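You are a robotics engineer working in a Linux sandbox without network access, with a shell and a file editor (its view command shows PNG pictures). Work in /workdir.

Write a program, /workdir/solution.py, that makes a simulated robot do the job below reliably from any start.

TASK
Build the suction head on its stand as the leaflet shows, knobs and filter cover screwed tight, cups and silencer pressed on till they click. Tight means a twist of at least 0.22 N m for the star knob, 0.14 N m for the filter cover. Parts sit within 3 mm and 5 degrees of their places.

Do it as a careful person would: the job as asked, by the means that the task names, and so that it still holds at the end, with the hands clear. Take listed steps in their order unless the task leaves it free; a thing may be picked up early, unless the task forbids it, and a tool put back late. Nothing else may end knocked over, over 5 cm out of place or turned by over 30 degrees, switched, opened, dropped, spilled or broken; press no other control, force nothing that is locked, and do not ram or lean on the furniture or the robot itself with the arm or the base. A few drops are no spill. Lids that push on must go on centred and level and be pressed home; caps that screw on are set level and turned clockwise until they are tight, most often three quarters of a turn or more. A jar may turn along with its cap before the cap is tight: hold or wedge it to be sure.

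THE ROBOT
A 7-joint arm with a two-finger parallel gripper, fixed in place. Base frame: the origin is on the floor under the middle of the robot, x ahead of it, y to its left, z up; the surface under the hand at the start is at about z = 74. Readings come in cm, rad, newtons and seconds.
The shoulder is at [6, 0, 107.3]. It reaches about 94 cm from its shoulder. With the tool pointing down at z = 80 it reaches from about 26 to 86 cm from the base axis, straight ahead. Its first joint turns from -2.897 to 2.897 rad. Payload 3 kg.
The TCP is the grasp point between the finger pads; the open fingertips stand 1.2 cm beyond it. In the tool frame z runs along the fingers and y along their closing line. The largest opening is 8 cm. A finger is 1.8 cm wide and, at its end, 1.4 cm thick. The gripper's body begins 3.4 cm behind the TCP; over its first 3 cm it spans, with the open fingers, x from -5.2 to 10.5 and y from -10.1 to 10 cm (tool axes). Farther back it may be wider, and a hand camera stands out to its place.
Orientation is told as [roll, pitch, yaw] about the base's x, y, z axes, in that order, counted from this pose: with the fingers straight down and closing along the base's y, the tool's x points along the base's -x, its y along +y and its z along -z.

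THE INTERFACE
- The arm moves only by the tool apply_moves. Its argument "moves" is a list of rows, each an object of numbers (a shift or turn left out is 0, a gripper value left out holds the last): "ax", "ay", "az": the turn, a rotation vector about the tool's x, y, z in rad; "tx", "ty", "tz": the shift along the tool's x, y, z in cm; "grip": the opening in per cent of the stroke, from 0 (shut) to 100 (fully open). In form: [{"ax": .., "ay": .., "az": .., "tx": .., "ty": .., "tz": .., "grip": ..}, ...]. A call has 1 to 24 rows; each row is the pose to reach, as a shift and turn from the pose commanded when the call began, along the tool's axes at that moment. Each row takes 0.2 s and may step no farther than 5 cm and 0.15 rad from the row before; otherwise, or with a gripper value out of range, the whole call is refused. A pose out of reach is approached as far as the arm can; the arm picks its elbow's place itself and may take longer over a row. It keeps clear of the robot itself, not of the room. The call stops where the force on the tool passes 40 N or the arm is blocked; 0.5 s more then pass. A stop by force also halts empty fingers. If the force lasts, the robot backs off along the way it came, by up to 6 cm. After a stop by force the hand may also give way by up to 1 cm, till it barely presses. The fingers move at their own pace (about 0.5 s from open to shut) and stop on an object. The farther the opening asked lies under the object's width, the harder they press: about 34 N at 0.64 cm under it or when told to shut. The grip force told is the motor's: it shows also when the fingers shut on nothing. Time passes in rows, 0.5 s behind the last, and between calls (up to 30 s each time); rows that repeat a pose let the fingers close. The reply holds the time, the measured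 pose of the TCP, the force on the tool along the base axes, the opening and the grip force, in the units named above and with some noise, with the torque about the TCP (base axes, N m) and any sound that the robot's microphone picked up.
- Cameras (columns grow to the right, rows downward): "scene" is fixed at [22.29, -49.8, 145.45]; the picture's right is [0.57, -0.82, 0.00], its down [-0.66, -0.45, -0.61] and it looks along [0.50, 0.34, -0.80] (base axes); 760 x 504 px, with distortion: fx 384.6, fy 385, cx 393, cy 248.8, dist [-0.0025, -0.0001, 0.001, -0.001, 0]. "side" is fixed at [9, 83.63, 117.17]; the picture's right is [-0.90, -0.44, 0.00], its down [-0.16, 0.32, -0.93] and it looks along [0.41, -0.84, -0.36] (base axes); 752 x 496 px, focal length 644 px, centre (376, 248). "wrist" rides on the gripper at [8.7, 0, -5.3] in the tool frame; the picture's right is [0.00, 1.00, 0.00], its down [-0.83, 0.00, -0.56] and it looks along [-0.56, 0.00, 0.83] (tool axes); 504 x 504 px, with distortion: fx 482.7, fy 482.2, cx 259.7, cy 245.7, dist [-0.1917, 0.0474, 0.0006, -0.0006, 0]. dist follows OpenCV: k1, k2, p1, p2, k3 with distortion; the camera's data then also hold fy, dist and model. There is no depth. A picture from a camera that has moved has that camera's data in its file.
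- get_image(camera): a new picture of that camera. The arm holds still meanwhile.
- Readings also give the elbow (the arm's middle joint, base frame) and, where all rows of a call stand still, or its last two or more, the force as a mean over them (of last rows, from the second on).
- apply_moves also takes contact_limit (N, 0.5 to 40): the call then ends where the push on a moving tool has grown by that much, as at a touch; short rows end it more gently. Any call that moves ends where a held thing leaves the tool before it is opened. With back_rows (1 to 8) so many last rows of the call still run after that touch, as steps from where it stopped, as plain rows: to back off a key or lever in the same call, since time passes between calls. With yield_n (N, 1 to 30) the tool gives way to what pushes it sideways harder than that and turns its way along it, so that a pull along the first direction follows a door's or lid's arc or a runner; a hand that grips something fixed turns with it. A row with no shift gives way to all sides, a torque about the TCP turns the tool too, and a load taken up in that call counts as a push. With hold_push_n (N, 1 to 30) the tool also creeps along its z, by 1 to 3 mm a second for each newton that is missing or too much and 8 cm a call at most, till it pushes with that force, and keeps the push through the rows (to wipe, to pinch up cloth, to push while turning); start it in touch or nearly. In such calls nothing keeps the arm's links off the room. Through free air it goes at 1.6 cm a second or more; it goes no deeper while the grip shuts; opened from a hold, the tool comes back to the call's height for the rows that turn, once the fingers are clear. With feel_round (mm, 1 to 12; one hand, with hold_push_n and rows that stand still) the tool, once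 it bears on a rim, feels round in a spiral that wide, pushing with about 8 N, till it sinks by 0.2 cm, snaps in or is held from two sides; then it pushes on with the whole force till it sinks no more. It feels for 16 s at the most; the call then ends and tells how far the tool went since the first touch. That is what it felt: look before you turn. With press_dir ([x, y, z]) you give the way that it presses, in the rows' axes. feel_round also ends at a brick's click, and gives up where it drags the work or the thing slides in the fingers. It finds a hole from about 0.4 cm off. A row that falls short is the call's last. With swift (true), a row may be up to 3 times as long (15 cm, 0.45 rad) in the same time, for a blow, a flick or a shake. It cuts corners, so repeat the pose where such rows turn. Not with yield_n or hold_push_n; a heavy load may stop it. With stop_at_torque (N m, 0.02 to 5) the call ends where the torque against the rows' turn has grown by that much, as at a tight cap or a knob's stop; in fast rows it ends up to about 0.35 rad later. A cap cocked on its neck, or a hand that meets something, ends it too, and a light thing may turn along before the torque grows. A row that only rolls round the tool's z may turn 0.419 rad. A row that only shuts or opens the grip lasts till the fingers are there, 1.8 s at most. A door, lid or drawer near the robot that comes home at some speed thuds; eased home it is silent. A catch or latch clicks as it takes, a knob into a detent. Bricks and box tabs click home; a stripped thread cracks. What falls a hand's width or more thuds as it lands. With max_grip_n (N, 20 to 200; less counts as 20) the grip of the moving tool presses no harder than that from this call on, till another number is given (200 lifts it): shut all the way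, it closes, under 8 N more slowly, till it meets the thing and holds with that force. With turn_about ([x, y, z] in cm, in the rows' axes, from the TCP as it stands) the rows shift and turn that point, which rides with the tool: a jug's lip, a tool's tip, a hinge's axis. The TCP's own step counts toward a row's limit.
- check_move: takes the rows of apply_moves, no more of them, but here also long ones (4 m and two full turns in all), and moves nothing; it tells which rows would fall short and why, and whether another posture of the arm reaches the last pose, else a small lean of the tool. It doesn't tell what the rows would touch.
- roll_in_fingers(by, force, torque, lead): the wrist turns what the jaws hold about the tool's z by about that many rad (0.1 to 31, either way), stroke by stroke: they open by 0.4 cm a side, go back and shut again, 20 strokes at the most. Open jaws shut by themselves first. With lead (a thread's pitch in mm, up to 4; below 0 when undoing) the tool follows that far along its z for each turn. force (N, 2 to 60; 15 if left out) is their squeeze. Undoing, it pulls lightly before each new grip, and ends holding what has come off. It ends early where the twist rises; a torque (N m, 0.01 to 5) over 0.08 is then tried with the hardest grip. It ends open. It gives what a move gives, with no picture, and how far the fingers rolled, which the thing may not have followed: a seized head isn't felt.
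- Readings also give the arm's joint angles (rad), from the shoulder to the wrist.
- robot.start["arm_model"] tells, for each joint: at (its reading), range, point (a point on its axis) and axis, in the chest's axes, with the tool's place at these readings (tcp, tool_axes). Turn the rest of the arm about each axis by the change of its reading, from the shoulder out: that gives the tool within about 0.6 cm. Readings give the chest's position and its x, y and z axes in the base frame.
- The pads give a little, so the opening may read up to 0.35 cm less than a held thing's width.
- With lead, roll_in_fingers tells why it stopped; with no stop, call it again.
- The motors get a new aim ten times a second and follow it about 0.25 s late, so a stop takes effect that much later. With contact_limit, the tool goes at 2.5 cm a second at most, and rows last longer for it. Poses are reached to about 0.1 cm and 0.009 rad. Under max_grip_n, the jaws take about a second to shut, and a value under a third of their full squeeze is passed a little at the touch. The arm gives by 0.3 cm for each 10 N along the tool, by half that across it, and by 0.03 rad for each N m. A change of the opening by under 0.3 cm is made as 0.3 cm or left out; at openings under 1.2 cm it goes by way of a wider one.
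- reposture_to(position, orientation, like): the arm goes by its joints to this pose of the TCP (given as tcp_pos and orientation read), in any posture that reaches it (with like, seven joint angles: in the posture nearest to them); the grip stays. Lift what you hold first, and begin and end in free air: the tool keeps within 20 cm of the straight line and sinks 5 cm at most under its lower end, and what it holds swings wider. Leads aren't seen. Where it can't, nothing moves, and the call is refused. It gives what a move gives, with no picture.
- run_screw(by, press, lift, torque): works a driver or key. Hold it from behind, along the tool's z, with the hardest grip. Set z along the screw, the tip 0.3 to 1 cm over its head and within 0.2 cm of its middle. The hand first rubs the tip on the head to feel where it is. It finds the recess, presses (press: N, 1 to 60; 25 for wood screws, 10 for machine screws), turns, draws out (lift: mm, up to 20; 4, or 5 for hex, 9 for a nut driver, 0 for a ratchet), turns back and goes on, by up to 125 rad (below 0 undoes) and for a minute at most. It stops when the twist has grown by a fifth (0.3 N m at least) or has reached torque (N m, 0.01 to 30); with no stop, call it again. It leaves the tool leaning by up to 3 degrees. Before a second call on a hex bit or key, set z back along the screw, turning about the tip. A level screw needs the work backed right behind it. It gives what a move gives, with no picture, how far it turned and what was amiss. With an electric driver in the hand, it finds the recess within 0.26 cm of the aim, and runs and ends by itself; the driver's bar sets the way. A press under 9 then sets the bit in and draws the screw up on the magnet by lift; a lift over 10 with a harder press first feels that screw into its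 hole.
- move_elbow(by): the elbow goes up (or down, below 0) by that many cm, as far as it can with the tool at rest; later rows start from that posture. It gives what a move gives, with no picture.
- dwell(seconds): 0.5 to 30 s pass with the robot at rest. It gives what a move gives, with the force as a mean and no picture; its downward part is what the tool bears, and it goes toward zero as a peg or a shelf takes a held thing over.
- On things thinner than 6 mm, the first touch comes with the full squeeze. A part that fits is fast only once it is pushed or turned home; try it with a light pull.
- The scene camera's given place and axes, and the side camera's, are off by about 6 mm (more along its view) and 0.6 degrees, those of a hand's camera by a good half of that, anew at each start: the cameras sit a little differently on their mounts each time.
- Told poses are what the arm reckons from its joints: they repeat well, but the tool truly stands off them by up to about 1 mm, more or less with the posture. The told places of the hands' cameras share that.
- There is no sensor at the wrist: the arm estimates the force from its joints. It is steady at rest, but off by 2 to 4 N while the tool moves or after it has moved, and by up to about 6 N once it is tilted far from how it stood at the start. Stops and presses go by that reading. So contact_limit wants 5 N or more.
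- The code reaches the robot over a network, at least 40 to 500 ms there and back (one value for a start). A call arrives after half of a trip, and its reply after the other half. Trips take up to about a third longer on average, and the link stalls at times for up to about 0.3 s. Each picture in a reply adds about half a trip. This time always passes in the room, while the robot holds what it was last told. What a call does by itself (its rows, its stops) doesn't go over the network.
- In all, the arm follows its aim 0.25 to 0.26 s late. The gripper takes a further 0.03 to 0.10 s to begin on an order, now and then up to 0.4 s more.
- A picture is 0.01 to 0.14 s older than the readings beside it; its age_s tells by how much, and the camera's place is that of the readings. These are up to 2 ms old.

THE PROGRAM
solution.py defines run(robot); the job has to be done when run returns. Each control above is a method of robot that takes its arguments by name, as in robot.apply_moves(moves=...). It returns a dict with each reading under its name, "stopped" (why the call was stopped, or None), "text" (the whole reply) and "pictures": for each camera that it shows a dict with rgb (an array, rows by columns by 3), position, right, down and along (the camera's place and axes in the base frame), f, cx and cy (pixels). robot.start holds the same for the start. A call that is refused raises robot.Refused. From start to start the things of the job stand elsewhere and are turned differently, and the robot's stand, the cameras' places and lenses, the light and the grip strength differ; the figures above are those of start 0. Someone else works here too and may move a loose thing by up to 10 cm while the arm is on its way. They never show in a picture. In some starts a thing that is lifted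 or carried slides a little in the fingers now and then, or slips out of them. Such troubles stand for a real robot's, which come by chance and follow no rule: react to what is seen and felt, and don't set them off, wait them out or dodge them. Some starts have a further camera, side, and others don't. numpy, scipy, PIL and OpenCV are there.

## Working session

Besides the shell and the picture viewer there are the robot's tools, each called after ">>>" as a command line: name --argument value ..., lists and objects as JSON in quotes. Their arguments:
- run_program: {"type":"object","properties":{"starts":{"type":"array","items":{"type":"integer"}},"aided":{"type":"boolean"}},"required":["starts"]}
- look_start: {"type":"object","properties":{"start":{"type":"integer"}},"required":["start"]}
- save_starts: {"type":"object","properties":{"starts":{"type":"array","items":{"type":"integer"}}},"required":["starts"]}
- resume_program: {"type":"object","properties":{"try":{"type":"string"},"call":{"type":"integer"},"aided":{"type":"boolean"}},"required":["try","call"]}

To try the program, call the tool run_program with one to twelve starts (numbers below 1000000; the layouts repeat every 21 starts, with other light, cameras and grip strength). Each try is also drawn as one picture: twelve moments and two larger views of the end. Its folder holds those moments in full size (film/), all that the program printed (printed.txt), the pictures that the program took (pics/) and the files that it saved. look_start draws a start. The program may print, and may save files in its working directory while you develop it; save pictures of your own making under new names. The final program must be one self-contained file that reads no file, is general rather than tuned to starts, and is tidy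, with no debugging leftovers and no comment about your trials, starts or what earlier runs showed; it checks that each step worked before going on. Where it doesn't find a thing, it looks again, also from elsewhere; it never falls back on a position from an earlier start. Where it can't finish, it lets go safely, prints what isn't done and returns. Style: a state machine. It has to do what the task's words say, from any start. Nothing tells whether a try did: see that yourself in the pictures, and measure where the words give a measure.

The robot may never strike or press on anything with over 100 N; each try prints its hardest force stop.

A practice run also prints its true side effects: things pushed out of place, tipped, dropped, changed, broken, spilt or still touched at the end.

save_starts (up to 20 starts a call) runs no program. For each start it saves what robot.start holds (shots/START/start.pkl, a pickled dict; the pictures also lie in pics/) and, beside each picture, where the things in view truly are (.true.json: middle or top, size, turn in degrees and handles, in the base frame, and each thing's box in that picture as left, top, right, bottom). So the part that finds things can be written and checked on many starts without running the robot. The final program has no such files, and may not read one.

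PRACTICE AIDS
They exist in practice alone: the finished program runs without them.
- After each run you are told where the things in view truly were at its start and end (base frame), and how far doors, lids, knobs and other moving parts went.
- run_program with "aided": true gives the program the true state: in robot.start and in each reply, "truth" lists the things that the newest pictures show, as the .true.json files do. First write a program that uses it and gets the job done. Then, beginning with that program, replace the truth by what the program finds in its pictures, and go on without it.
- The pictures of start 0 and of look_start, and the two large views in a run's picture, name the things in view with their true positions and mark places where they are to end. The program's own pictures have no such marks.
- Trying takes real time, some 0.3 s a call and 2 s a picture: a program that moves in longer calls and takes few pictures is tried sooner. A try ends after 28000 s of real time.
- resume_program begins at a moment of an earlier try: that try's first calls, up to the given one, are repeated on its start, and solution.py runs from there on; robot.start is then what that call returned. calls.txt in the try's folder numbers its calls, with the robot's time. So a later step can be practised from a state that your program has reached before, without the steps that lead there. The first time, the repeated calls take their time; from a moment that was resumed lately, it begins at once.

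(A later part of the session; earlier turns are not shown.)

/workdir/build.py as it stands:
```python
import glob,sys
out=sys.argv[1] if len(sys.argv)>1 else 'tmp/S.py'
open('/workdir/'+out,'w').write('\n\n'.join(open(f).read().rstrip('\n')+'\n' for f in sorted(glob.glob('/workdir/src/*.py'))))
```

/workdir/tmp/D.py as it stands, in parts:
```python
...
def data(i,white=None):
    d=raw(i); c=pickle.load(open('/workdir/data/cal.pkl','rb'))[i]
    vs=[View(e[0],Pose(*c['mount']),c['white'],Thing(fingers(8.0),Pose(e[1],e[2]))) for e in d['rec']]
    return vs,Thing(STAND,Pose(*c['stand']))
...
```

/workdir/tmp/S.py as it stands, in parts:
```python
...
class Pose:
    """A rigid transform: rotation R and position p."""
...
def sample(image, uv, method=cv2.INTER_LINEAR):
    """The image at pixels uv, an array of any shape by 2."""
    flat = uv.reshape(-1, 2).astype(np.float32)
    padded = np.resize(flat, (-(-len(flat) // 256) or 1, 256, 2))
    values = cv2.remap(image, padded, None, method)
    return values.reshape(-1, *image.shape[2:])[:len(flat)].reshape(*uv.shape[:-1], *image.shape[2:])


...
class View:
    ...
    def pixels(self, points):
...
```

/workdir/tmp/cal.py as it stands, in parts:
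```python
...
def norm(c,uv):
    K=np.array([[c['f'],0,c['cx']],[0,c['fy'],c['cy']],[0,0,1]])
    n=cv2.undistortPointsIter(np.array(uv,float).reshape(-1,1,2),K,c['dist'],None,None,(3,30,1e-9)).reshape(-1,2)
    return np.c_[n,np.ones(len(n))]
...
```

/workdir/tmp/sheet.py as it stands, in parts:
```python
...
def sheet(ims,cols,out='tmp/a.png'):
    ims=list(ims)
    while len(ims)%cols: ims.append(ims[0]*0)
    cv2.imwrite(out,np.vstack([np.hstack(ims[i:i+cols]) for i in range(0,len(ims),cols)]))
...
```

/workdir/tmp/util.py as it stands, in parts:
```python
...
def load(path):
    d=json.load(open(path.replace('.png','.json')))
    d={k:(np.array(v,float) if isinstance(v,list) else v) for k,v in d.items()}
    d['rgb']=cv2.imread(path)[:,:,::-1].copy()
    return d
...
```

```bash
cd /workdir; cat src/d_vision2.py
```

```text
# ---------------------------------------------------------------- recognising parts

def flat(offsets):
    return np.pad(offsets, ((0, 0), (0, 1)))


def evidence(part, views, shifts=np.zeros((1, 3)), blockers=()):
    """For the part at each of shifts: how well its edges show, and how much of its tint lies inside and outside it."""
    total, weights = np.zeros((3, len(shifts))), 0.0
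    for view in views:
        points, tangents = part.edges(view.pose.p)
        few = slice(None, None, len(points) // 100 + 1)
        points, tangents, (inner, outer) = points[few], tangents[few], part.probes(view.pose.p)
        seen = view.shows(np.vstack([points, inner, outer]), blockers)
        on_edge, inside, outside = np.split(seen, [len(points), len(points) + len(inner)])
        if on_edge.mean() > 0.15 and inside.any() and outside.any():
            slide = (view.pixels(part.middle + shifts) - view.pixels(part.middle))[:, None]
            uv, normals = view.outline(points[on_edge], tangents[on_edge])
            tint, weight = view.tint(part.kind.tint), on_edge.mean() ** 2
            total += weight * np.array([view.agreement(uv + slide, normals).mean(1),
                                        sample(tint, view.pixels(inner[inside]) + slide).mean(1),
                                        sample(tint, view.pixels(outer[outside]) + slide).mean(1)])
            weights += weight
    return total / (weights + 0.05 * len(views) + 0.01)


def likeness(part, views, shifts=np.zeros((1, 3)), blockers=()):
    """How much the views look like the part at each of shifts, from 0 to 1."""
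    edges, inside, outside = evidence(part, views, shifts, blockers)
    weight = 0.6 if part.kind.tint in COLOURS and part.kind is not COVER else 0.3
    return np.maximum(edges, 0) ** (1 - weight) * np.maximum(inside - 0.6 * outside, 0) ** weight


def slid(part, views, shifts, blockers=()):
    """The part at the best of shifts: (likeness, part)."""
    scores = likeness(part, views, shifts, blockers)
    return scores.max(), part.shifted(shifts[scores.argmax()])


def polished(part, views, blockers=(), propped=False):
    """A loose part fitted to the views, at its present tilt and height unless it is propped up: (likeness, part)."""
    standing = abs(part.pose.axis[2]) > 0.99
    spread = [0.3, 0.3, 0.15, 0.15, 0.15] if propped else [0.3, 0.3, 0.01, 1e-4, 1e-4]
    fitted = fit(part, views, spread + [1e-4 if standing and part.shape.round else 0.15], (4, 3, 3, 2), blockers)
    score, rough = (likeness(option, views, blockers=blockers)[0] for option in (fitted, part))
    score, part = (score, fitted) if score > rough - 0.06 else (rough, part)
    if part.kind is SILENCER:
        part = max(part, part.flipped(), key=lambda end: outline_score(end, views))
    return score, part


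def resting(kind, R, spot, level):
    """A part turned by R, with its middle over spot and its lowest point at that level."""
    middle = R @ kind.shape.middle
    return Part(kind, Pose(R, [spot[0] - middle[0], spot[1] - middle[1], level - (kind.shape.corners @ R[2]).min()]))


def attitudes(kind, tilt):
    """The turns of a kind of part that rests at that tilt."""
    if tilt % 180 == 0:
        yaws = np.arange(0, kind.period + 0.01, min(0.18, 0.7 / kind.shape.radius))
    else:
        yaws = np.arange(0, np.pi if kind.two_way and tilt == 90 else 2 * np.pi, min(np.pi / 10, 0.8 / kind.shape.radius))
    return [turn_z(yaw) @ turn([np.radians(tilt), 0.0, 0.0]) for yaw in yaws]


def outline_score(thing, views):
    """How much of a thing's edges the views bear out."""
    total = 0.0
    for view in views:
        points, tangents = thing.edges(view.pose.p)
        seen = view.shows(points)
        total += (view.agreement(*view.outline(points[seen], tangents[seen])) - 0.3).sum()
    return total


def best_views(views, point, count):
    """The views that show the surroundings of a point best."""
    around = point + flat(lattice(1.6, 0.8))
    merits = np.array([view.shows(around).mean() ** 2 / np.linalg.norm(view.pose.p - point) for view in views])
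    return [views[i] for i in np.argsort(-merits)[:count] if merits[i] > 0]


def match(kind, views, spot, levels, reach=1.3):
    """The part of that kind near spot, resting at one of levels, that the views show best: (likeness, part)."""
    shifts, nudges = flat(lattice(reach, 0.22)), flat(lattice(0.25, 0.08))
    best = (-1.0, None)
    for tilt in kind.tilts + kind.propped * (len(levels) > 1):
        propped = tilt in kind.propped
        tried = [slid(resting(kind, R, spot, level), views, shifts)
                 for R in attitudes(kind, tilt) for level in (levels[:1] if propped else levels)]
        for _, part in sorted(tried, key=first, reverse=True)[:2]:
            score, part = polished(slid(part, views, nudges)[1], views, propped=propped)
            best = max(best, (score - 0.02 * bool(tilt) - 0.03 * propped, part), key=first)
        if best[0] > 0.85:
            break
    return best


def overlap(a, b):
    return min(a.distance(b.middle), b.distance(a.middle), np.linalg.norm(a.middle - b.middle) - 0.9) < 0.3


# ---------------------------------------------------------------- the bench

class Plan:
    """A grid on the table's plane, in the stand's axes."""

    CELL = 0.4

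    def __init__(self, frame):
        self.frame = frame
        x, y = np.meshgrid(np.arange(-32, 50, self.CELL), np.arange(-70, 70, self.CELL), indexing="ij")
        self.points = frame(np.stack([x, y, 0 * x], -1))
        self.corner = np.array([x[0, 0], y[0, 0]])

    def index(self, points):
        """Column and row of the points' cells."""
        return ((self.frame.inv(points)[..., :2] - self.corner) / self.CELL)[..., ::-1]

    def peak(self, cells):
        return self.points.reshape(-1, 3)[cells.argmax()]

    def mean(self, views, images, height):
        """The mean of the views' images at each cell, lifted to that height; 0 where nothing is seen."""
        total, count = 0.0, 1e-6
        for view, image in zip(views, images):
            uv = view.pixels(self.points + height * UP)
            seen = sample(view.open, uv, cv2.INTER_NEAREST)
            total, count = total + seen * sample(image.astype(np.float32), uv), count + seen
        return (total / count).astype(np.float32)

    def disc(self, radius):
        size = 2 * int(radius / self.CELL + 0.5) + 1
        return cv2.getStructuringElement(cv2.MORPH_ELLIPSE, (size, size))

    def search(self, cells, yaws, pattern, allowed=1):
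        """Where a pattern, given as weights over x and y, answers best to the cells: (score, pose)."""
        offsets = np.moveaxis(np.mgrid[-62:63, -62:63], 0, -1) * self.CELL
        best = (-np.inf, None)
        for yaw in yaws:
            kernel = pattern(*np.moveaxis(offsets @ turn_z(yaw)[:2, :2], -1, 0))
            scores = cv2.filter2D(cells, -1, kernel, borderType=cv2.BORDER_CONSTANT) * allowed
            best = max(best, (scores.max(), Pose(self.frame.R @ turn_z(yaw), self.peak(scores))), key=first)
        return best


def share(mask):
    return mask / mask.sum()


def find_table(plan, views):
    """The cells of the table's top: from the stand outward, up to the first row or column that is hardly bare."""
    bare = plan.mean(views, [view.bare for view in views], 0.0)
    column, row = plan.index(plan.frame.p).astype(int)

    def span(profile, middle):
        ends = np.concatenate([[0], np.flatnonzero(profile < 0.15), [len(profile)]])
        return slice(ends[ends < middle - 30].max() + 1, ends[ends > middle + 30].min())

    rows = span(bare[:, column - 130:column + 130].mean(1), row)
    table = np.zeros(bare.shape, np.uint8)
    table[rows, span(bare[rows].mean(0), column)] = 1
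    return table


def find_leaflet(plan, views, table):
    """The leaflet, found by its foot: a long edge with plain table before it and print behind it."""
    def pattern(x, y):
        wide = np.abs(y) < LEAFLET.solids[0].half[1]
        return share(wide & (np.abs(x) < 0.3)) + share(wide & (x > 1) & (x < 12)) - 2 * share(wide & (x < -0.8) & (x > -3))

    busy = plan.mean(views, [view.busy for view in views], 0.0)
    _, foot = plan.search(busy, np.arange(-0.6, 0.6, 0.015), pattern, cv2.erode(table, plan.disc(6.0), borderValue=0))
    leaflet = fit(Thing(LEAFLET, foot @ Pose(LEAFLET_LEAN)), views, [1, 1, 0.02, 1e-4, 1e-4, 0.03], (12, 6, 3))
    return max((leaflet.shifted(aside * leaflet.pose.R[:, 1]) for aside in np.arange(-8, 8, 0.15)),
               key=lambda option: outline_score(option, views))


def find_tray(shape, plan, views, dark, allowed):
    """The tray of that shape, where the plan is darker than round about; or None."""
    def pattern(x, y):
        outside = np.maximum(np.abs(x) - shape.solids[0].half[0], np.abs(y) - shape.solids[0].half[1])
        return share((outside < 0) & (outside > -2.5)) - share((outside > 0.2) & (outside < 1.8))

    score, pose = plan.search(dark, np.arange(0, np.pi, 0.05), pattern, allowed)
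    if score < 0.2:
        return None
    near = best_views(views, pose.p, 5)
    board = fit(Thing(Shape(shape.solids[0]), pose), near, [1, 1, 0.01, 1e-4, 1e-4, 0.1], (10, 5, 3, 2))
    return max((Thing(shape, board.pose @ Pose(turn_z(yaw))) for yaw in (0.0, np.pi)), key=lambda tray: outline_score(tray, near))


def carve(plan, views, known):
    """Per cell, the height above which some view looked through to the bare table or to a known thing."""
    clear = [view.bare | cv2.dilate(view.cover(known), np.ones((11, 11))) for view in views]
    ground = plan.mean(views, clear, 0.0) > 0.55
    heights = np.full(ground.shape, TALLEST, np.float32)
    for view, image in zip(views, clear):
        seen = sample(image & view.open, view.pixels(plan.points), cv2.INTER_NEAREST) & ground
        rise, (column, row) = view.pose.p[2] - plan.frame.p[2], plan.index(view.pose.p)
        for height in np.arange(0.0, min(TALLEST, rise - 3.0), 1.0):
            s = 1 - height / rise
            shrink = np.array([[s, 0, (1 - s) * column], [0, s, (1 - s) * row]])
            free = cv2.warpAffine(seen * 255, shrink, seen.shape[::-1]) > 250
            heights[free] = np.minimum(heights[free], height)
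    return heights


class Bench:
    """What is known of the table and of everything on it."""

    def __init__(self, stand, views, seats):
        self.stand, self.seats = stand, seats
        self.level = stand.pose.p[2]
        self.plan = Plan(stand.pose)
        self.table = find_table(self.plan, views)
        self.leaflet = find_leaflet(self.plan, views, self.table)
        self.trays, self.loose, self.clutter = [], [], np.zeros((0, 3))

    @property
    def boards(self):
        return [self.stand] + self.trays

    @property
    def fitted(self):
        return [seat.part for seat in self.seats if seat.part]

    def carrier(self, seat):
        if seat.carrier is None:
            return self.stand
        return seat.carrier.part or self.seated(seat.carrier, seat.carrier.home)

    def seated(self, seat, height):
        """A seat's part with its foot at that height."""
        return Part(seat.kind, self.carrier(seat).pose @ Pose(p=[seat.x, seat.y, height]))

    def finished_head(self):
        return [seat.part or self.seated(seat, seat.home) for seat in self.seats]

    def levels(self, spot):
        """The heights at which a part near spot may rest."""
        off = min(board.off_board(spot) for board in self.boards)
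        return [self.level + rise for rise, near in ((0.0, off > -1.5), (BOARD_TOP, off < 1.7)) if near]

    def room(self, parts=None):
        """The room with these loose parts in it, or with all."""
        things = [*self.boards, self.leaflet, *self.fitted, *(self.loose if parts is None else parts)]
        cloud = np.vstack([self.clutter] + [thing.skin() for thing in things])
        on_boards = np.min([board.off_board(cloud) for board in self.boards], axis=0) < 0.01
        return Room(self.level, self.boards, cloud[~on_boards | (cloud[:, 2] > self.level + BOARD_TOP + 0.1)])

    def study(self, views):
        """Finds the trays, the parts that are still to be fitted, and whatever else stands on the table."""
        views = [view.without([self.leaflet]) for view in views]
        around = [view.without([Thing(Shape(*STAND.solids[1:]), self.stand.pose)] + self.fitted) for view in views]
        self.trays, self.loose = [], []
        self.find_trays(around)
        self.find_parts((ARM, CUP), around, np.zeros(self.table.shape))
        _, labels, stats, _ = cv2.connectedComponentsWithStats((self.clutter_heights(views) > 0).astype(np.uint8))
        bulky = (labels > 0) & (stats[labels, 4] * Plan.CELL ** 2 > 35.0)
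        self.find_parts((SILENCER, EJECTOR, COLLAR, COVER, KNOB, FILTER, SPRING), around,
                        cv2.dilate(bulky.astype(np.uint8), self.plan.disc(0.8)))
        solid = self.clutter_heights(views)[::2, ::2, None] >= np.arange(1.0, TALLEST, 0.8)
        row, column, layer = np.nonzero(solid & ~ndimage.binary_erosion(solid))
        self.clutter = self.plan.points[2 * row, 2 * column] + np.outer(1.0 + 0.8 * layer, UP)

    def find_trays(self, views):
        dark = self.plan.mean(views, [-np.log(np.clip(view.hsv[2], 0.4, 1.5)) for view in views], BOARD_TOP)
        allowed = cv2.erode(self.table, self.plan.disc(5.0))
        for shape in TRAYS:
            allowed[self.boards[-1].off_board(self.plan.points) < 4.0] = 0
            self.trays += filter(None, [find_tray(shape, self.plan, views, dark, allowed)])

    def find_parts(self, kinds, views, doubtful):
        """Adds the missing parts of these kinds to the loose ones; doubtful are the cells that bulky things take up."""
        wanted = [seat.kind for seat in self.seats if not seat.part]
        unexplained, sure, found = [1 - view.traced(self.boards) for view in views], self.loose, []
        for kind in filter(wanted.count, kinds):
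            unexplained = [mask & (1 - cv2.dilate(view.cover(sure), np.ones((7, 7)))) for view, mask in zip(views, unexplained)]
            scored = self.candidates(kind, wanted.count(kind), views, unexplained, doubtful)
            sure = [part for score, part in scored[:wanted.count(kind)] if score > 0.65]
            found += scored
        for score, part in sorted(found, key=first, reverse=True):
            if score > LEAST_LIKENESS and part.kind in wanted and not any(overlap(part, other) for other in self.loose):
                wanted.remove(part.kind)
                self.loose.append(part)

    def candidates(self, kind, count, views, unexplained, doubtful):
        """Scored parts of a kind, the best first, wherever its tint shows in the views."""
        plan, disc = self.plan, self.plan.disc(min(kind.shape.radius, 2.0) - 0.3)
        images = [view.tint(kind.tint) * mask * (1.0 if kind.tint in COLOURS else view.busy) for view, mask in zip(views, unexplained)]
        clues = plan.mean(views, images, 1.0 + 0.3 * kind.shape.middle[2]) * cv2.erode(self.table, plan.disc(0.8))
        clues = cv2.GaussianBlur(cv2.filter2D(clues * (1 - 0.85 * doubtful), -1, share(disc)), (0, 0), 1.0)
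        found, good_clues = [], []
        while len(found) < count + 10 and clues.max() > (0.5 * good_clues[count - 1] if len(good_clues) >= count else 0.02):
            clue, spot, doubt = clues.max(), plan.peak(clues), doubtful.flat[clues.argmax()]
            if kind is ARM:
                labels = cv2.connectedComponents((clues > 0.7 * clue).astype(np.uint8))[1]
                patch = labels == labels.flat[clues.argmax()]
                spot = plan.points[patch].mean(0)
                clues[cv2.dilate(patch.astype(np.uint8), plan.disc(1.2)) > 0] = 0
            clues[np.linalg.norm(plan.points - spot, axis=2) < 1.8] = 0
            score, part = match(kind, best_views(views, spot + UP, 4), spot, self.levels(spot))
            found.append((score - 0.15 * doubt, part))
            if found[-1][0] > 0.55 and not any(overlap(part, other) for _, other in found[:-1]):
                good_clues.append(clue)
                clues[part.distance(plan.points + UP) < 1.0] = 0
        return sorted(found, key=first, reverse=True)

    def clutter_heights(self, views):
        """Per cell, the height of whatever stands on the table and is not known otherwise."""
        plan = self.plan
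        heights = carve(plan, views, self.boards + self.fitted + self.loose) * cv2.erode(self.table, plan.disc(2.0))
        face = self.leaflet.pose.inv(plan.points)
        heights[(np.abs(face[..., 1]) < LEAFLET.solids[0].half[1] + 0.5) & (face[..., 0] > -1.0) & (face[..., 2] < 8.5)] = 0
        for thing in [self.stand] + self.loose:
            heights[thing.distance(plan.points + UP) < 1.5] = 0
        return cv2.morphologyEx(heights, cv2.MORPH_OPEN, plan.disc(0.8))

    def parking_spots(self, part):
        """Places on the bare table where there is room to set a part down and take it again, the best first."""
        plan, free = self.plan, cv2.erode(self.table, self.plan.disc(3.0), borderValue=0)
        cloud = self.room([other for other in self.loose if other is not part] + self.finished_head()).cloud
        column, row = np.clip(plan.index(cloud), 0, np.array(free.shape[::-1]) - 1).astype(int).T
        free[row, column] = 0
        for board in self.boards:
            free[board.off_board(plan.points) < 0] = 0
        space = cv2.distanceTransform(free, cv2.DIST_L2, 5) * plan.CELL
        reach = np.linalg.norm(plan.points[..., :2], axis=2)
        merit = np.minimum(space, 9.0) - 0.05 * np.linalg.norm(plan.points - part.middle, axis=2) - 0.3 * np.maximum(np.abs(reach - 55) - 10, 0)
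        merit[(space < min(part.shape.radius, 8.0) + 1.5) | (reach > 76)] = -np.inf
        spots = []
        while len(spots) < 12 and np.isfinite(merit.max()):
            spots.append(plan.peak(merit))
            merit[np.linalg.norm(plan.points - spots[-1], axis=2) < 5.0] = -np.inf
        return spots
```

```bash
cd /workdir; cat src/e_arm.py src/f_plan.py; cat solution.py
```

```text
# ---------------------------------------------------------------- moving the arm

class Setback(Exception):
    """A step did not go as planned; the job goes on from a fresh look."""


def between(start, end, step=4.5, swing=0.14):
    """Poses on the straight way from start (left out) to end, so many cm and rad apart at most."""
    rotvec = rotvec_of(end.R @ start.R.T)
    count = int(max(np.linalg.norm(end.p - start.p) / step, np.linalg.norm(rotvec) / swing)) + 1
    return [start.nudged(np.append(end.p - start.p, rotvec) * (i + 1) / count) for i in range(count)]


def gap(a, b):
    """How far two poses lie apart, with 0.1 rad counted as 1 cm."""
    return np.linalg.norm(a.p - b.p) + 10 * np.linalg.norm(rotvec_of(a.R @ b.R.T))


class Arm:
    """The robot's controls in terms of poses, with the latest readings."""

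    ROWS = 24

    def __init__(self, robot):
        self.robot = robot
        self.take(robot.start)
        self.aim = self.pose

    def take(self, reply):
        self.pose = Pose(Rotation.from_euler("xyz", reply["orientation"]).as_matrix() @ TOOL_DOWN, reply["tcp_pos"])
        self.joints = np.array(reply["joint angles"])
        self.width = reply["width"]
        self.force, self.moment = np.array(reply["ft_force"]), np.array(reply["moment"])
        self.stopped = reply["stopped"]
        self.heard = " ".join(line for line in reply["text"].splitlines() if line.startswith("heard"))

    def rows(self, poses):
        steps = [self.aim.inv @ pose for pose in poses]
        return [dict(zip(("tx", "ty", "tz", "ax", "ay", "az"), map(float, [*step.p, *rotvec_of(step.R)])))
                for step in steps]

    def follow(self, poses, opening=None, **options):
        """Passes through the poses; tells whether it got to the last without a stop."""
        for first in range(0, len(poses), self.ROWS):
            batch = poses[first:first + self.ROWS]
            rows = self.rows(batch)
            if opening is not None:
                rows = [dict(row, grip=float(np.clip(100 * opening / FULL_OPENING, 0, 100))) for row in rows]
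            self.take(self.robot.apply_moves(moves=rows, **options))
            strayed = gap(self.pose, batch[-1]) > 1.5
            self.aim = self.pose if self.stopped or strayed or "hold_push_n" in options else batch[-1]
            if self.stopped or strayed:
                return False
        return True

    def line(self, pose, step=4.5, opening=None, **options):
        return self.follow(between(self.aim, pose, step), opening, **options)

    def shift(self, shift, step=4.5, **options):
        return self.line(self.aim.shifted(shift), step, **options)

    def grip(self, opening):
        self.follow([self.aim], opening)
# ---------------------------------------------------------------- keeping clear

STANDOFF = 7.5
HOVER = 4.5
PICK_LEANS = (0.0, 0.15, -0.15, 0.3, -0.3, -0.42, -0.48, -0.53, 0.45, 0.6, 0.75, 0.85, 0.92)
MOST_FITTING_LEAN = 0.35


@functools.lru_cache(200)
def hand_rims(opening):
    """Points along the hand's edges, in the tool frame."""
    return np.vstack([points for box in fingers(opening).solids for points in (box.corners, box.lines[0])]
                     + [points for box in HAND_BODY.solids for points in (box.corners, box.lines[0][::3])])


class Room:
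    """What is in the hand's way: the table, the boards on it, and a cloud of points on everything else."""

    FAR = 3.0

    def __init__(self, level, boards=(), cloud=np.zeros((0, 3))):
        self.level, self.boards, self.cloud = level, boards, cloud

    def near(self, point, radius=32.0):
        return Room(self.level, self.boards, self.cloud[np.linalg.norm((self.cloud - point)[:, :2], axis=1) < radius])

    def headroom(self, points):
        """How far the lowest of points lies above the table or a board."""
        heights = points[:, 2] - self.level
        low = heights < heights.min() + BOARD_TOP
        for board in self.boards:
            over = board.off_board(points[low]) < 0.2
            if over.any():
                heights = np.append(heights, points[low][over, 2].min() - self.level - BOARD_TOP)
        return heights.min()

    def clearance(self, pose, opening, load=None):
        """The least gap in cm between the room and the hand, with its load (a part in the tool frame)."""
        opening = round(opening, 1)
        points = pose(hand_rims(opening))
        least = min(self.FAR, self.headroom(points) + 0.3)
        near = self.cloud[((self.cloud > points.min(0) - least) & (self.cloud < points.max(0) + least)).all(1)]
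        local = pose.inv(near)
        for box in HAND_BODY.solids + fingers(opening).solids:
            close = local[(np.abs(local - box.centre) - box.half).max(1) < least]
            least = box.distance(close).min(initial=least)
        if load:
            load = load.placed(pose)
            close = self.cloud[np.linalg.norm(self.cloud - load.middle, axis=1) < load.shape.radius + least]
            least = min(least, 0.4 + load.distance(close).min(initial=self.headroom(load.pose(load.shape.corners))))
        return least

    def arm_clearance(self, points, axes):
        """The same for the wrist and forearm, from the joints' points and axes."""
        elbow, wrist, last = points[3], points[5], points[6]
        balls = [wrist, last, wrist + 7.0 * axes[5], wrist - 7.0 * axes[5], *np.linspace(elbow, wrist, 5)[:-1]]
        high = self.cloud[self.cloud[:, 2] > min(ball[2] for ball in balls) - 10.0]
        return min(np.linalg.norm(high - ball, axis=1).min(initial=ball[2] - self.level) for ball in balls) - 6.5


@dataclass
class Grip:
    """A way to take a part."""

    part: Part
    tool: Pose
    opening: float

    @property
    def held(self):
        return self.part.placed(self.tool.inv)

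    @property
    def way(self):
        held = self.held
        return [(self.tool, self.opening, None)] + [(self.tool.back(d), self.opening, held) for d in (2.0, 4.5, STANDOFF)]


def lean_on(held):
    """The tool's lean when the held part is upright."""
    return np.arctan2(held.pose.axis[0], -held.pose.axis[2])


def loose_opening(kind):
    return kind.width + 0.8


def grips(part, room):
    """The ways to close the pads on a part with the hand clear of the table: (cost, grip)."""
    kind, axis = part.kind, part.pose.axis
    standing = abs(axis[2]) > 0.99
    rolls = np.arange(12) * np.pi / 12 if standing else (0.0, 0.25, -0.25)
    ends = [part, part.flipped()] if kind.two_way else [part]
    heights = [h for h in kind.hold + 0.3 * np.arange(-8, 4) if kind.band[0] + 0.2 < h < kind.band[1] + 0.7]
    for roll, yaw, lean in itertools.product(rolls, bearing(axis) + np.array([0.0, np.pi]), PICK_LEANS):
        R = turn(axis * roll) @ tool_axes(yaw, lean)
        for end, post in itertools.product(ends, kind.posts):
            if standing and kind.two_way and end.pose.axis[2] < 0:
                continue
            contact = end.pose(np.linspace([post, 0, kind.band[0]], [post, 0, kind.band[1]], 40))
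            for height, margin in itertools.product(heights, (0.7, 0.4)):
                tool, opening = Pose(R, end.pose([post, 0.0, height])), round(kind.width + 2 * margin, 1)
                tool = tool.shifted(UP * max(0.0, 0.15 - room.headroom(tool(hand_rims(opening)))))
                x, _, z = tool.inv(contact).T
                length = ((np.abs(x) < 0.75) & (z > -0.7) & (z < FINGERTIP - 0.1)).mean() * (kind.band[1] - kind.band[0])
                if length > 0.5:
                    cost = 0.8 * abs(height - kind.hold) + max(0.0, 1.0 - length) + 2.0 * (0.7 - margin) + 2.0 * abs(R[2, 1])
                    yield cost, Grip(end, tool, opening)


def rests(held, tilt):
    """The held part set down at that tilt on a bare table at the origin: (cost, tool pose)."""
    for goal, slack in itertools.product({np.radians(tilt), -np.radians(tilt)}, (0.0, 0.05, -0.05, 0.1, -0.1, 0.15, -0.15)):
        R = tool_axes(0.0, lean_on(held) + goal + slack)
        tool = resting(held.kind, R @ held.pose.R, np.zeros(3), 0.0).pose @ held.pose.inv
        if tool(hand_rims(FULL_OPENING))[:, 2].min() > 0.1:
            yield 10.0 * abs(slack), tool


class Planner:
    """Finds tool poses and ways that the arm reaches and that keep clear of a room."""

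    def __init__(self, arm):
        self.arm = arm
        self.kinematics = Kinematics(arm.robot.start)

    def postures(self, poses, seed=None):
        """Joint angles for the poses, and how much room each leaves to the joints' ends (below 0: out of reach)."""
        R, p = np.array([pose.R for pose in poses]), np.array([pose.p for pose in poses])
        q, reached = self.kinematics.solve(R, p, seed)
        ease = np.minimum(q - self.kinematics.low, self.kinematics.high - q)
        ease[:, 3] -= np.where(q[:, 3] < 1.5, 0.35, 0.0)
        hand = np.stack([p + R @ point for point in ([0, 0, 0], [11, 0, -6], [0, 10, -7], [0, -10, -7])], 1)
        off_trunk = np.linalg.norm((hand - self.kinematics.shoulder)[..., :2], axis=2).min(1) > 16.0
        return q, np.where(reached & off_trunk, ease.min(1) - 0.15, -1.0)

    def arm_clearance(self, room, q):
        _, _, points, axes = self.kinematics.forward(q[None])
        return room.arm_clearance(points[0], axes[0])

    def awkwardness(self, tool):
        """How far the camera is turned from facing away from the robot, in rad."""
        return abs(wrap(yaw_and_lean(tool.R)[0] - bearing(tool.p - self.kinematics.shoulder)))

    def workable(self, room, options):
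        """Of options (cost, way, answer), the answers whose way is clear and in reach, the good ones first.

        A way is a list of (tool pose, opening, load) that begins at the tightest place."""
        options = sorted(options, key=first)
        for start in range(0, len(options), 100):
            passed = []
            for cost, way, answer in options[start:start + 100]:
                near, least = room.near(way[0][0].p), Room.FAR
                for step in way:
                    least = min(least, near.clearance(*step)) if least > 0.3 else least
                if least > 0.3:
                    passed.append((cost + 1.5 * max(0.0, 1.2 - least), way, answer))
            if passed:
                q, ease = self.postures([way[i][0] for _, way, _ in passed for i in (0, -1)])
                ease = ease.reshape(-1, 2).min(1)
                costs = [cost + 2.0 * max(0.0, 0.3 - room_left) for (cost, _, _), room_left in zip(passed, ease)]
                for i in np.argsort(costs):
                    if ease[i] > 0 and self.arm_clearance(room, q[2 * i]) > 0.5:
                        yield passed[i][2]

    def picks(self, room, part, price):
        """The workable grips on a part; price(held) adds to their cost, or rules them out with None."""
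        options = []
        for cost, grip in grips(part, room):
            extra = price(grip.held)
            if extra is not None:
                options.append((cost + extra + 0.15 * self.awkwardness(grip.tool), grip.way, grip))
        for grip in self.workable(room, options):
            own = grip.held.skin()
            if min(HAND_BODY.distance(own).min(), fingers(grip.opening).distance(own).min()) > 0.15:
                yield grip

    def fitting(self, room, held, target, rise):
        """A tool pose that holds a part at target and can come down to it from rise, or None."""
        options = []
        for yaw in np.arange(0, 2 * np.pi, np.pi if held.kind is ARM else np.pi / 12):
            tool = target @ Pose(turn_z(yaw)) @ held.pose.inv
            way = [(tool.shifted(height * UP), loose_opening(held.kind), None) for height in (0.0, rise)]
            options.append((0.3 * self.awkwardness(tool), way, tool))
        return next(self.workable(room, options), None)

    def parking(self, room, held, tilt, spots):
        """A tool pose that sets a part down at that tilt on one of spots, or None."""
        options = []
        for cost, rest in sorted(rests(held, tilt), key=first)[:1]:
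            for (rank, spot), yaw in itertools.product(enumerate(spots), np.arange(12) * np.pi / 6):
                tool, opening = Pose(turn_z(yaw), spot) @ rest, loose_opening(held.kind)
                way = [(tool, opening, None), (tool.shifted(2.0 * UP), opening, held), (tool.back(STANDOFF), opening, None)]
                options.append((0.3 * rank + 0.6 * self.awkwardness(tool), way, tool))
        return next(self.workable(room, options), None)

    def viewpoint(self, room, target, distance, yaw, lean, lowest=0.0):
        """A tool pose near that yaw and lean from which the camera looks at target, or None."""
        turns = sorted(itertools.product(np.arange(-12, 12) * np.pi / 12, np.arange(-0.3, 0.91, 0.15)),
                       key=lambda way: 0.4 * abs(way[0]) + abs(way[1] - lean))
        poses = []
        for swing, tip in turns:
            R = tool_axes(yaw + swing, tip)
            p = target - R @ (LENS + distance * SIGHT_LINE)
            poses.append(Pose(R, p - R @ SIGHT_LINE * min(0.0, p[2] - lowest) / (R @ SIGHT_LINE)[2]))
        for some in (poses[:20], poses[20:]):
            for pose, q, ease in zip(some, *self.postures(some)):
                if ease > 0.1 and min(room.clearance(pose, FULL_OPENING), self.arm_clearance(room, q)) > 2.0:
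                    return pose
        return None

    def route(self, room, goal, opening, load=None):
        """Poses that lead to goal: up, across by the joints, and down, as low as is clear; or None."""
        start = self.arm.aim
        for height in room.level + np.array([0.0, 10.0, 15.0, 20.0, 25.0, 32.0, 40.0]):
            up, over = (pose.shifted(UP * max(0.0, height - pose.p[2])) for pose in (start, goal))
            (q_up,), (ease_up,) = self.postures([up], [self.arm.joints])
            (q_over,), (ease_over,) = self.postures([over])
            if up.p[2] > start.p[2] and ease_up < -0.5 or ease_over < -0.5:
                continue
            q = q_up + np.outer(np.linspace(0, 1, 120), q_over - q_up)
            R, p, _, _ = self.kinematics.forward(q)
            across, q_across = [up], []
            for i in range(1, len(q) - 1):
                if len(between(across[-1], Pose(R[i + 1], p[i + 1]))) > 1:
                    across.append(Pose(R[i], p[i]))
                    q_across.append(q[i])
            way = []
            for pose in [up] * (up.p[2] > start.p[2]) + across + [over] * (1 + (over.p[2] > goal.p[2])) + [goal]:
                way += between(way[-1] if way else start, pose)
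            margins = [min(2.5, 0.4 * min(gap(pose, start), gap(pose, goal)) - 0.3) for pose in way]
            if (all(margin < 0 or room.clearance(pose, opening, load) > margin for pose, margin in zip(way, margins))
                    and all(self.arm_clearance(room, q) > 0.5 for q in q_across)):
                return way
        return None
import sys; sys.path.insert(0,'/workdir/tmp')
from S import *
import time,pickle
def run(robot):
    t0=time.time(); arm=Arm(robot); pl=Planner(arm)
    sc,P=stand_guess(View(robot.start['pictures']['scene']))
    if sc<.3: P=Pose(turn_z(np.pi/4),[49.5,37,74])
    room=Room(74,[],np.zeros((0,3))); rec=[]
    def look(target,dist,yaw,lean,lowest):
        g=pl.viewpoint(room,target,dist,yaw,lean,lowest)
        if g is None: print('noview',target); return
        way=pl.route(room,g,8)
        if way is None: print('noroute'); return
        ok=arm.follow(way); q,_=pl.postures([g])
        if not ok: print('short',arm.stopped,gap(arm.pose,g))
        pic=robot.get_image(camera='wrist')['pictures']['wrist']; rec.append((pic,arm.pose.R,arm.pose.p,arm.joints,q[0],g.R,g.p)); return pic
    pic=look(P.p+5*UP,36,bearing(P.p-[6,0,0]),.3,107)
    sc2,P=stand_guess(View(pic)); a=bearing(P.R[:,0])
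    ys=np.linspace(-47,47,6)
    for x,yy in ((-9,ys),(15,ys[::-1])):
        for y in yy:
            t=P([x,y,0]); look(t,40,bearing(t-[6,0,0]),.3,107)
    room=Room(74,[],P(np.vstack([STAND.skin,Box((22,-60,0),(23,60,31)).skin(2.)])))
    for t,da,lean in (((0,0,5),-1.2,.45),((-3,0,3),0,-.2),((0,0,5),1.2,.15),((3,0,3),np.pi,-.1),((0,0,5),2.2,.6)):
        look(P(t),28,a+da,lean,90)
    pickle.dump(dict(rec=rec,stand=(P.R,P.p),start=robot.start),open('rec.pkl','wb'))
    print(round(sc,2),round(sc2,2),len(rec),time.strftime('%H:%M:%S',time.localtime(t0)),time.strftime('%H:%M:%S'),robot.dwell(seconds=.5)['clock'])
    if abs(P.p[1]-41)<2:
        r=robot.check_move(moves=[dict(tx=-5),dict(tx=-70),dict(tx=45)]); print(r)
```

View /workdir/start0/pics/000_scene.png

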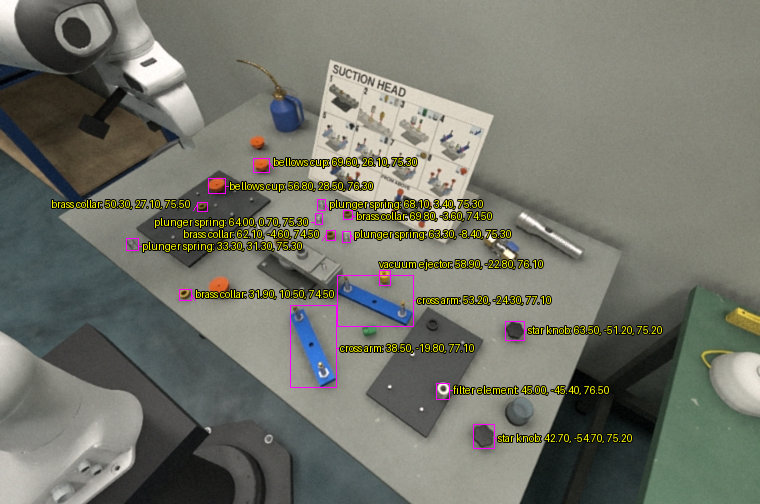

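```bash
cd /workdir; ls tmp runs data | head -150; cat tmp/D.py; cat tmp/t5.py; cat tmp/t10.py; cat tmp/t11.py; cat tmp/sheet.py
```

```text
data:
1.pkl
10.pkl
11.pkl
12.pkl
13.pkl
14.pkl
15.pkl
16.pkl
17.pkl
18.pkl
19.pkl
2.pkl
20.pkl
21.pkl
3.pkl
4.pkl
5.pkl
6.pkl
7.pkl
8.pkl
9.pkl
c1.pkl
c10.pkl
c11.pkl
c12.pkl
c13.pkl
c14.pkl
c15.pkl
c16.pkl
c17.pkl
c18.pkl
c19.pkl
c2.pkl
c20.pkl
c21.pkl
c3.pkl
c4.pkl
c5.pkl
c6.pkl
c7.pkl
c8.pkl
c9.pkl
cal.pkl

runs:
003_start0
004_start0
005_start0
006_start0
007_start0
008_start0
009_start0
010_start0
011_start0
012_start1
012_start2
012_start3
012_start4
013_start10
013_start11
013_start12
013_start13
013_start14
013_start15
013_start16
013_start5
013_start6
013_start7
013_start8
013_start9
014_start17
014_start18
014_start19
014_start20
014_start21

tmp:
D.py
P1.pkl
S.py
TR.pkl
__pycache__
a.png
b.png
c.png
cal.py
dev.py
geo.py
geo1.py
geo2.py
kin1.py
sc0.png
sc12.png
sc14.png
sc16.png
sc20.png
sc4.png
sc8.png
sheet.py
stands.pkl
t1.py
t10.py
t11.py
t12.py
t13.py
t14.py
t15.py
t16.py
t17.py
t18.py
t19.py
t2.py
t20.py
t21.py
t3.py
t4.py
t5.py
t6.py
t7.py
t8.py
t9.py
tri.py
truth.txt
util.py
from S import *
import pickle,time,json,glob
from sheet import sheet
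np.set_printoptions(precision=2,suppress=True,linewidth=170)
def raw(i): return pickle.load(open(f'/workdir/data/{i}.pkl','rb'))
def truth(i):
    T=[]
    for f in glob.glob(f'/workdir/shots/{i}/pics/*.true.json'):
        for t in json.load(open(f))['things']:
            if t['centre'] not in [u['centre'] for u in T]: T.append(t)
    return T
def data(i,white=None):
    d=raw(i); c=pickle.load(open('/workdir/data/cal.pkl','rb'))[i]
    vs=[View(e[0],Pose(*c['mount']),c['white'],Thing(fingers(8.0),Pose(e[1],e[2]))) for e in d['rec']]
    return vs,Thing(STAND,Pose(*c['stand']))
def overlay(v,things,z=2,crop=None,centre=None,col=(255,0,255)):
    im=cv2.resize(((v.rgb[:,:,::-1]/255.)**.75*255).astype(np.uint8),None,fx=z,fy=z,interpolation=cv2.INTER_CUBIC)
    for t in things:
        pts,_=t.edges(v.pose.p); uv=v.pixels(pts[v.shows(pts)])
        for u in uv: cv2.circle(im,tuple(np.round(((u+.5)*z-.5)*8).astype(int)),6,col,-1,cv2.LINE_AA,3)
    if crop:
        c=(v.pixels(things[0].pose(things[0].shape.middle) if centre is None else centre)+.5)*z
        im=cv2.getRectSubPix(im,(crop,crop),tuple(c))
    return im
NAMES={'cross arm':ARM,'plunger spring':SPRING,'brass collar':COLLAR,'filter element':FILTER,'vacuum ejector':EJECTOR,'star knob':KNOB,'bellows cup':CUP}
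KINDS = (ARM, CUP, SILENCER, EJECTOR, COLLAR, COVER, KNOB, FILTER, SPRING)
from D import *
C={}
for i in range(1,22):
    d=raw(i); t=time.time()
    vs=[View(e[0],hand=Thing(fingers(8.0),Pose(e[1],e[2]))) for e in d['rec']]
    st=Thing(STAND,Pose(*d['stand'])); near=[v for v in vs if v.shows(st.pose([[0,0,7]]))[0]]
    st,m=calibrate(st,near)
    res=[np.median(abs(v.edge_gaps(st,3)[1])) for v in near]
    offs=np.array([fit(st,[v],[.1,.1,.02,1e-4,1e-4,1e-4],[2,2]).pose.p-st.pose.p for v in near[-5:]])
    ring=st.pose([[x,y,0] for x in np.arange(-16,17,1.) for y in np.arange(-20,21,1.) if abs(x)>7])
    W=np.array([np.median(sample(v.rgb,v.pixels(ring[v.shows(ring)])),0) for v in near])
    C[i]=dict(stand=(st.pose.R,st.pose.p),mount=(m.R,m.p),white=np.median(W,0).astype(np.float32))
    print(i,len(near),st.pose.p,'%.2f'%np.degrees(bearing(st.pose.R[:,0])),m.p,rotvec_of(m.R)*1000,'res %.2f'%max(res),'off',abs(offs).max(0)[:2],C[i]['white'],W[:,1].min(),W[:,1].max(),'%.1fs'%(time.time()-t))
pickle.dump(C,open('/workdir/data/cal.pkl','wb'))
from D import *
import sys,S
cv2.setNumThreads(1)
def det(i):
    vs,st=data(i); t=time.time()
    B=Bench(st,vs[:13],seats_in_order()); log=[]
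    orig=B.candidates
    def c(*a):
        r=orig(*a); log.extend((s,p.kind.name,p.pose.R,p.pose.p,0,0) for s,p in r); return r
    B.candidates=c; B.study(vs)
    pickle.dump((log,[(TRAYS.index(t.shape),t.pose.R,t.pose.p) for t in B.trays],B.clutter,B.table,(B.leaflet.pose.R,B.leaflet.pose.p),[(p.kind.name,p.pose.R,p.pose.p) for p in B.loose]),open(f'/workdir/data/c{i}.pkl','wb')); print(i,len(B.trays),len(B.loose),len(log),'%.0fs'%(time.time()-t),flush=True)
if __name__=='__main__':
    for i in map(int,sys.argv[1:]): det(i)
from D import *
import sys
CNT={k.name:[s.kind for s in seats_in_order()].count(k) for k in KINDS}
K={k.name:k for k in KINDS}
for i in map(int,sys.argv[1:]):
    C=pickle.load(open(f"/workdir/data/c{i}.pkl","rb"))[0]; T=truth(i); acc=[]; rej={}
    for s,n,R,p,tm,cl in sorted(C,key=lambda c:-c[0]):
        P=Part(K[n],Pose(R,p))
        if any(overlap(P,a[1]) for a in acc): continue
        if sum(a[1].kind is P.kind for a in acc)<CNT[P.kind.name]: acc.append((s,P,tm))
        else: rej.setdefault(n,s)
    o=f'{i}: '
    for k in KINDS:
        o+=k.name[:3]+'['
        for s,P,tm in acc:
            if P.kind is k:
                t=[t for t in T if NAMES[t['name']] is k]; d=[np.linalg.norm(P.middle-u['centre']) for u in t]; tilt=np.degrees(np.arccos(P.pose.axis[2]))
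                o+='%d'%(s*100)
                if d and min(d)<3:
                    u=t[np.argmin(d)]
                    if min(d)>.25: o+='(e%.1f)'%min(d)
                    if u['tilt']>3 or tilt>3: o+='(t%d/%d)'%(tilt,u['tilt'])
                else: o+=('?' if len(t)>=CNT[k.name] else '')+('(t%d)'%tilt if tilt>3 else '')
                o+=' '
        o+='|%d] '%(rej.get(k.name,0)*100)
    print(o)
import cv2,glob,sys,numpy as np
def sheet(ims,cols,out='tmp/a.png'):
    ims=list(ims)
    while len(ims)%cols: ims.append(ims[0]*0)
    cv2.imwrite(out,np.vstack([np.hstack(ims[i:i+cols]) for i in range(0,len(ims),cols)]))
if __name__=='__main__':
    d=sys.argv[1]; a,b=int(sys.argv[2]),int(sys.argv[3]); cols=int(sys.argv[4]); out=sys.argv[5]
    sc=float(sys.argv[6]) if len(sys.argv)>6 else 1
    fs=sorted(glob.glob(d+'/pics/*wrist.png'),key=lambda f:int(f.split('/')[-1].split('_')[0])); print(len(fs))
    ims=[]
    for i,f in list(enumerate(fs))[a:b]:
        im=cv2.imread(f); im=cv2.resize(im,None,fx=sc,fy=sc,interpolation=cv2.INTER_AREA if sc<1 else cv2.INTER_CUBIC); cv2.putText(im,str(i),(5,20),0,.7,(0,255,255),2); ims.append(im)
    sheet(ims,cols,out)
```

```bash
cd /workdir; python3 build.py; cat > tmp/t22.py <<'E'
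from D import *
ims=[]
for i in (1,6,12,19):
    vs,st=data(i); c=pickle.load(open(f'/workdir/data/c{i}.pkl','rb')); L=Pose(*c[4])
    y,z=np.meshgrid(np.arange(21.15,-21.15,-.06),np.arange(30.9,0,-.06))
    P=L(np.stack([0*y,y,z],-1)); best=np.zeros(y.shape+(3,),np.float32); bd=np.full(y.shape,1e9)
    for v in vs:
        uv=v.pixels(P); ok=sample(v.open,uv,cv2.INTER_NEAREST)>0; d=np.linalg.norm(P-v.pose.p,axis=2)
        ok&=d<bd; best[ok]=sample(v.rgb,uv)[ok]; bd[ok]=d[ok]
    ims.append(np.clip(best[:,:,::-1],0,255).astype(np.uint8))
sheet(ims,2,'/workdir/tmp/a.png')
E
cd tmp; python3 t22.py
```

```text
(no output)
```

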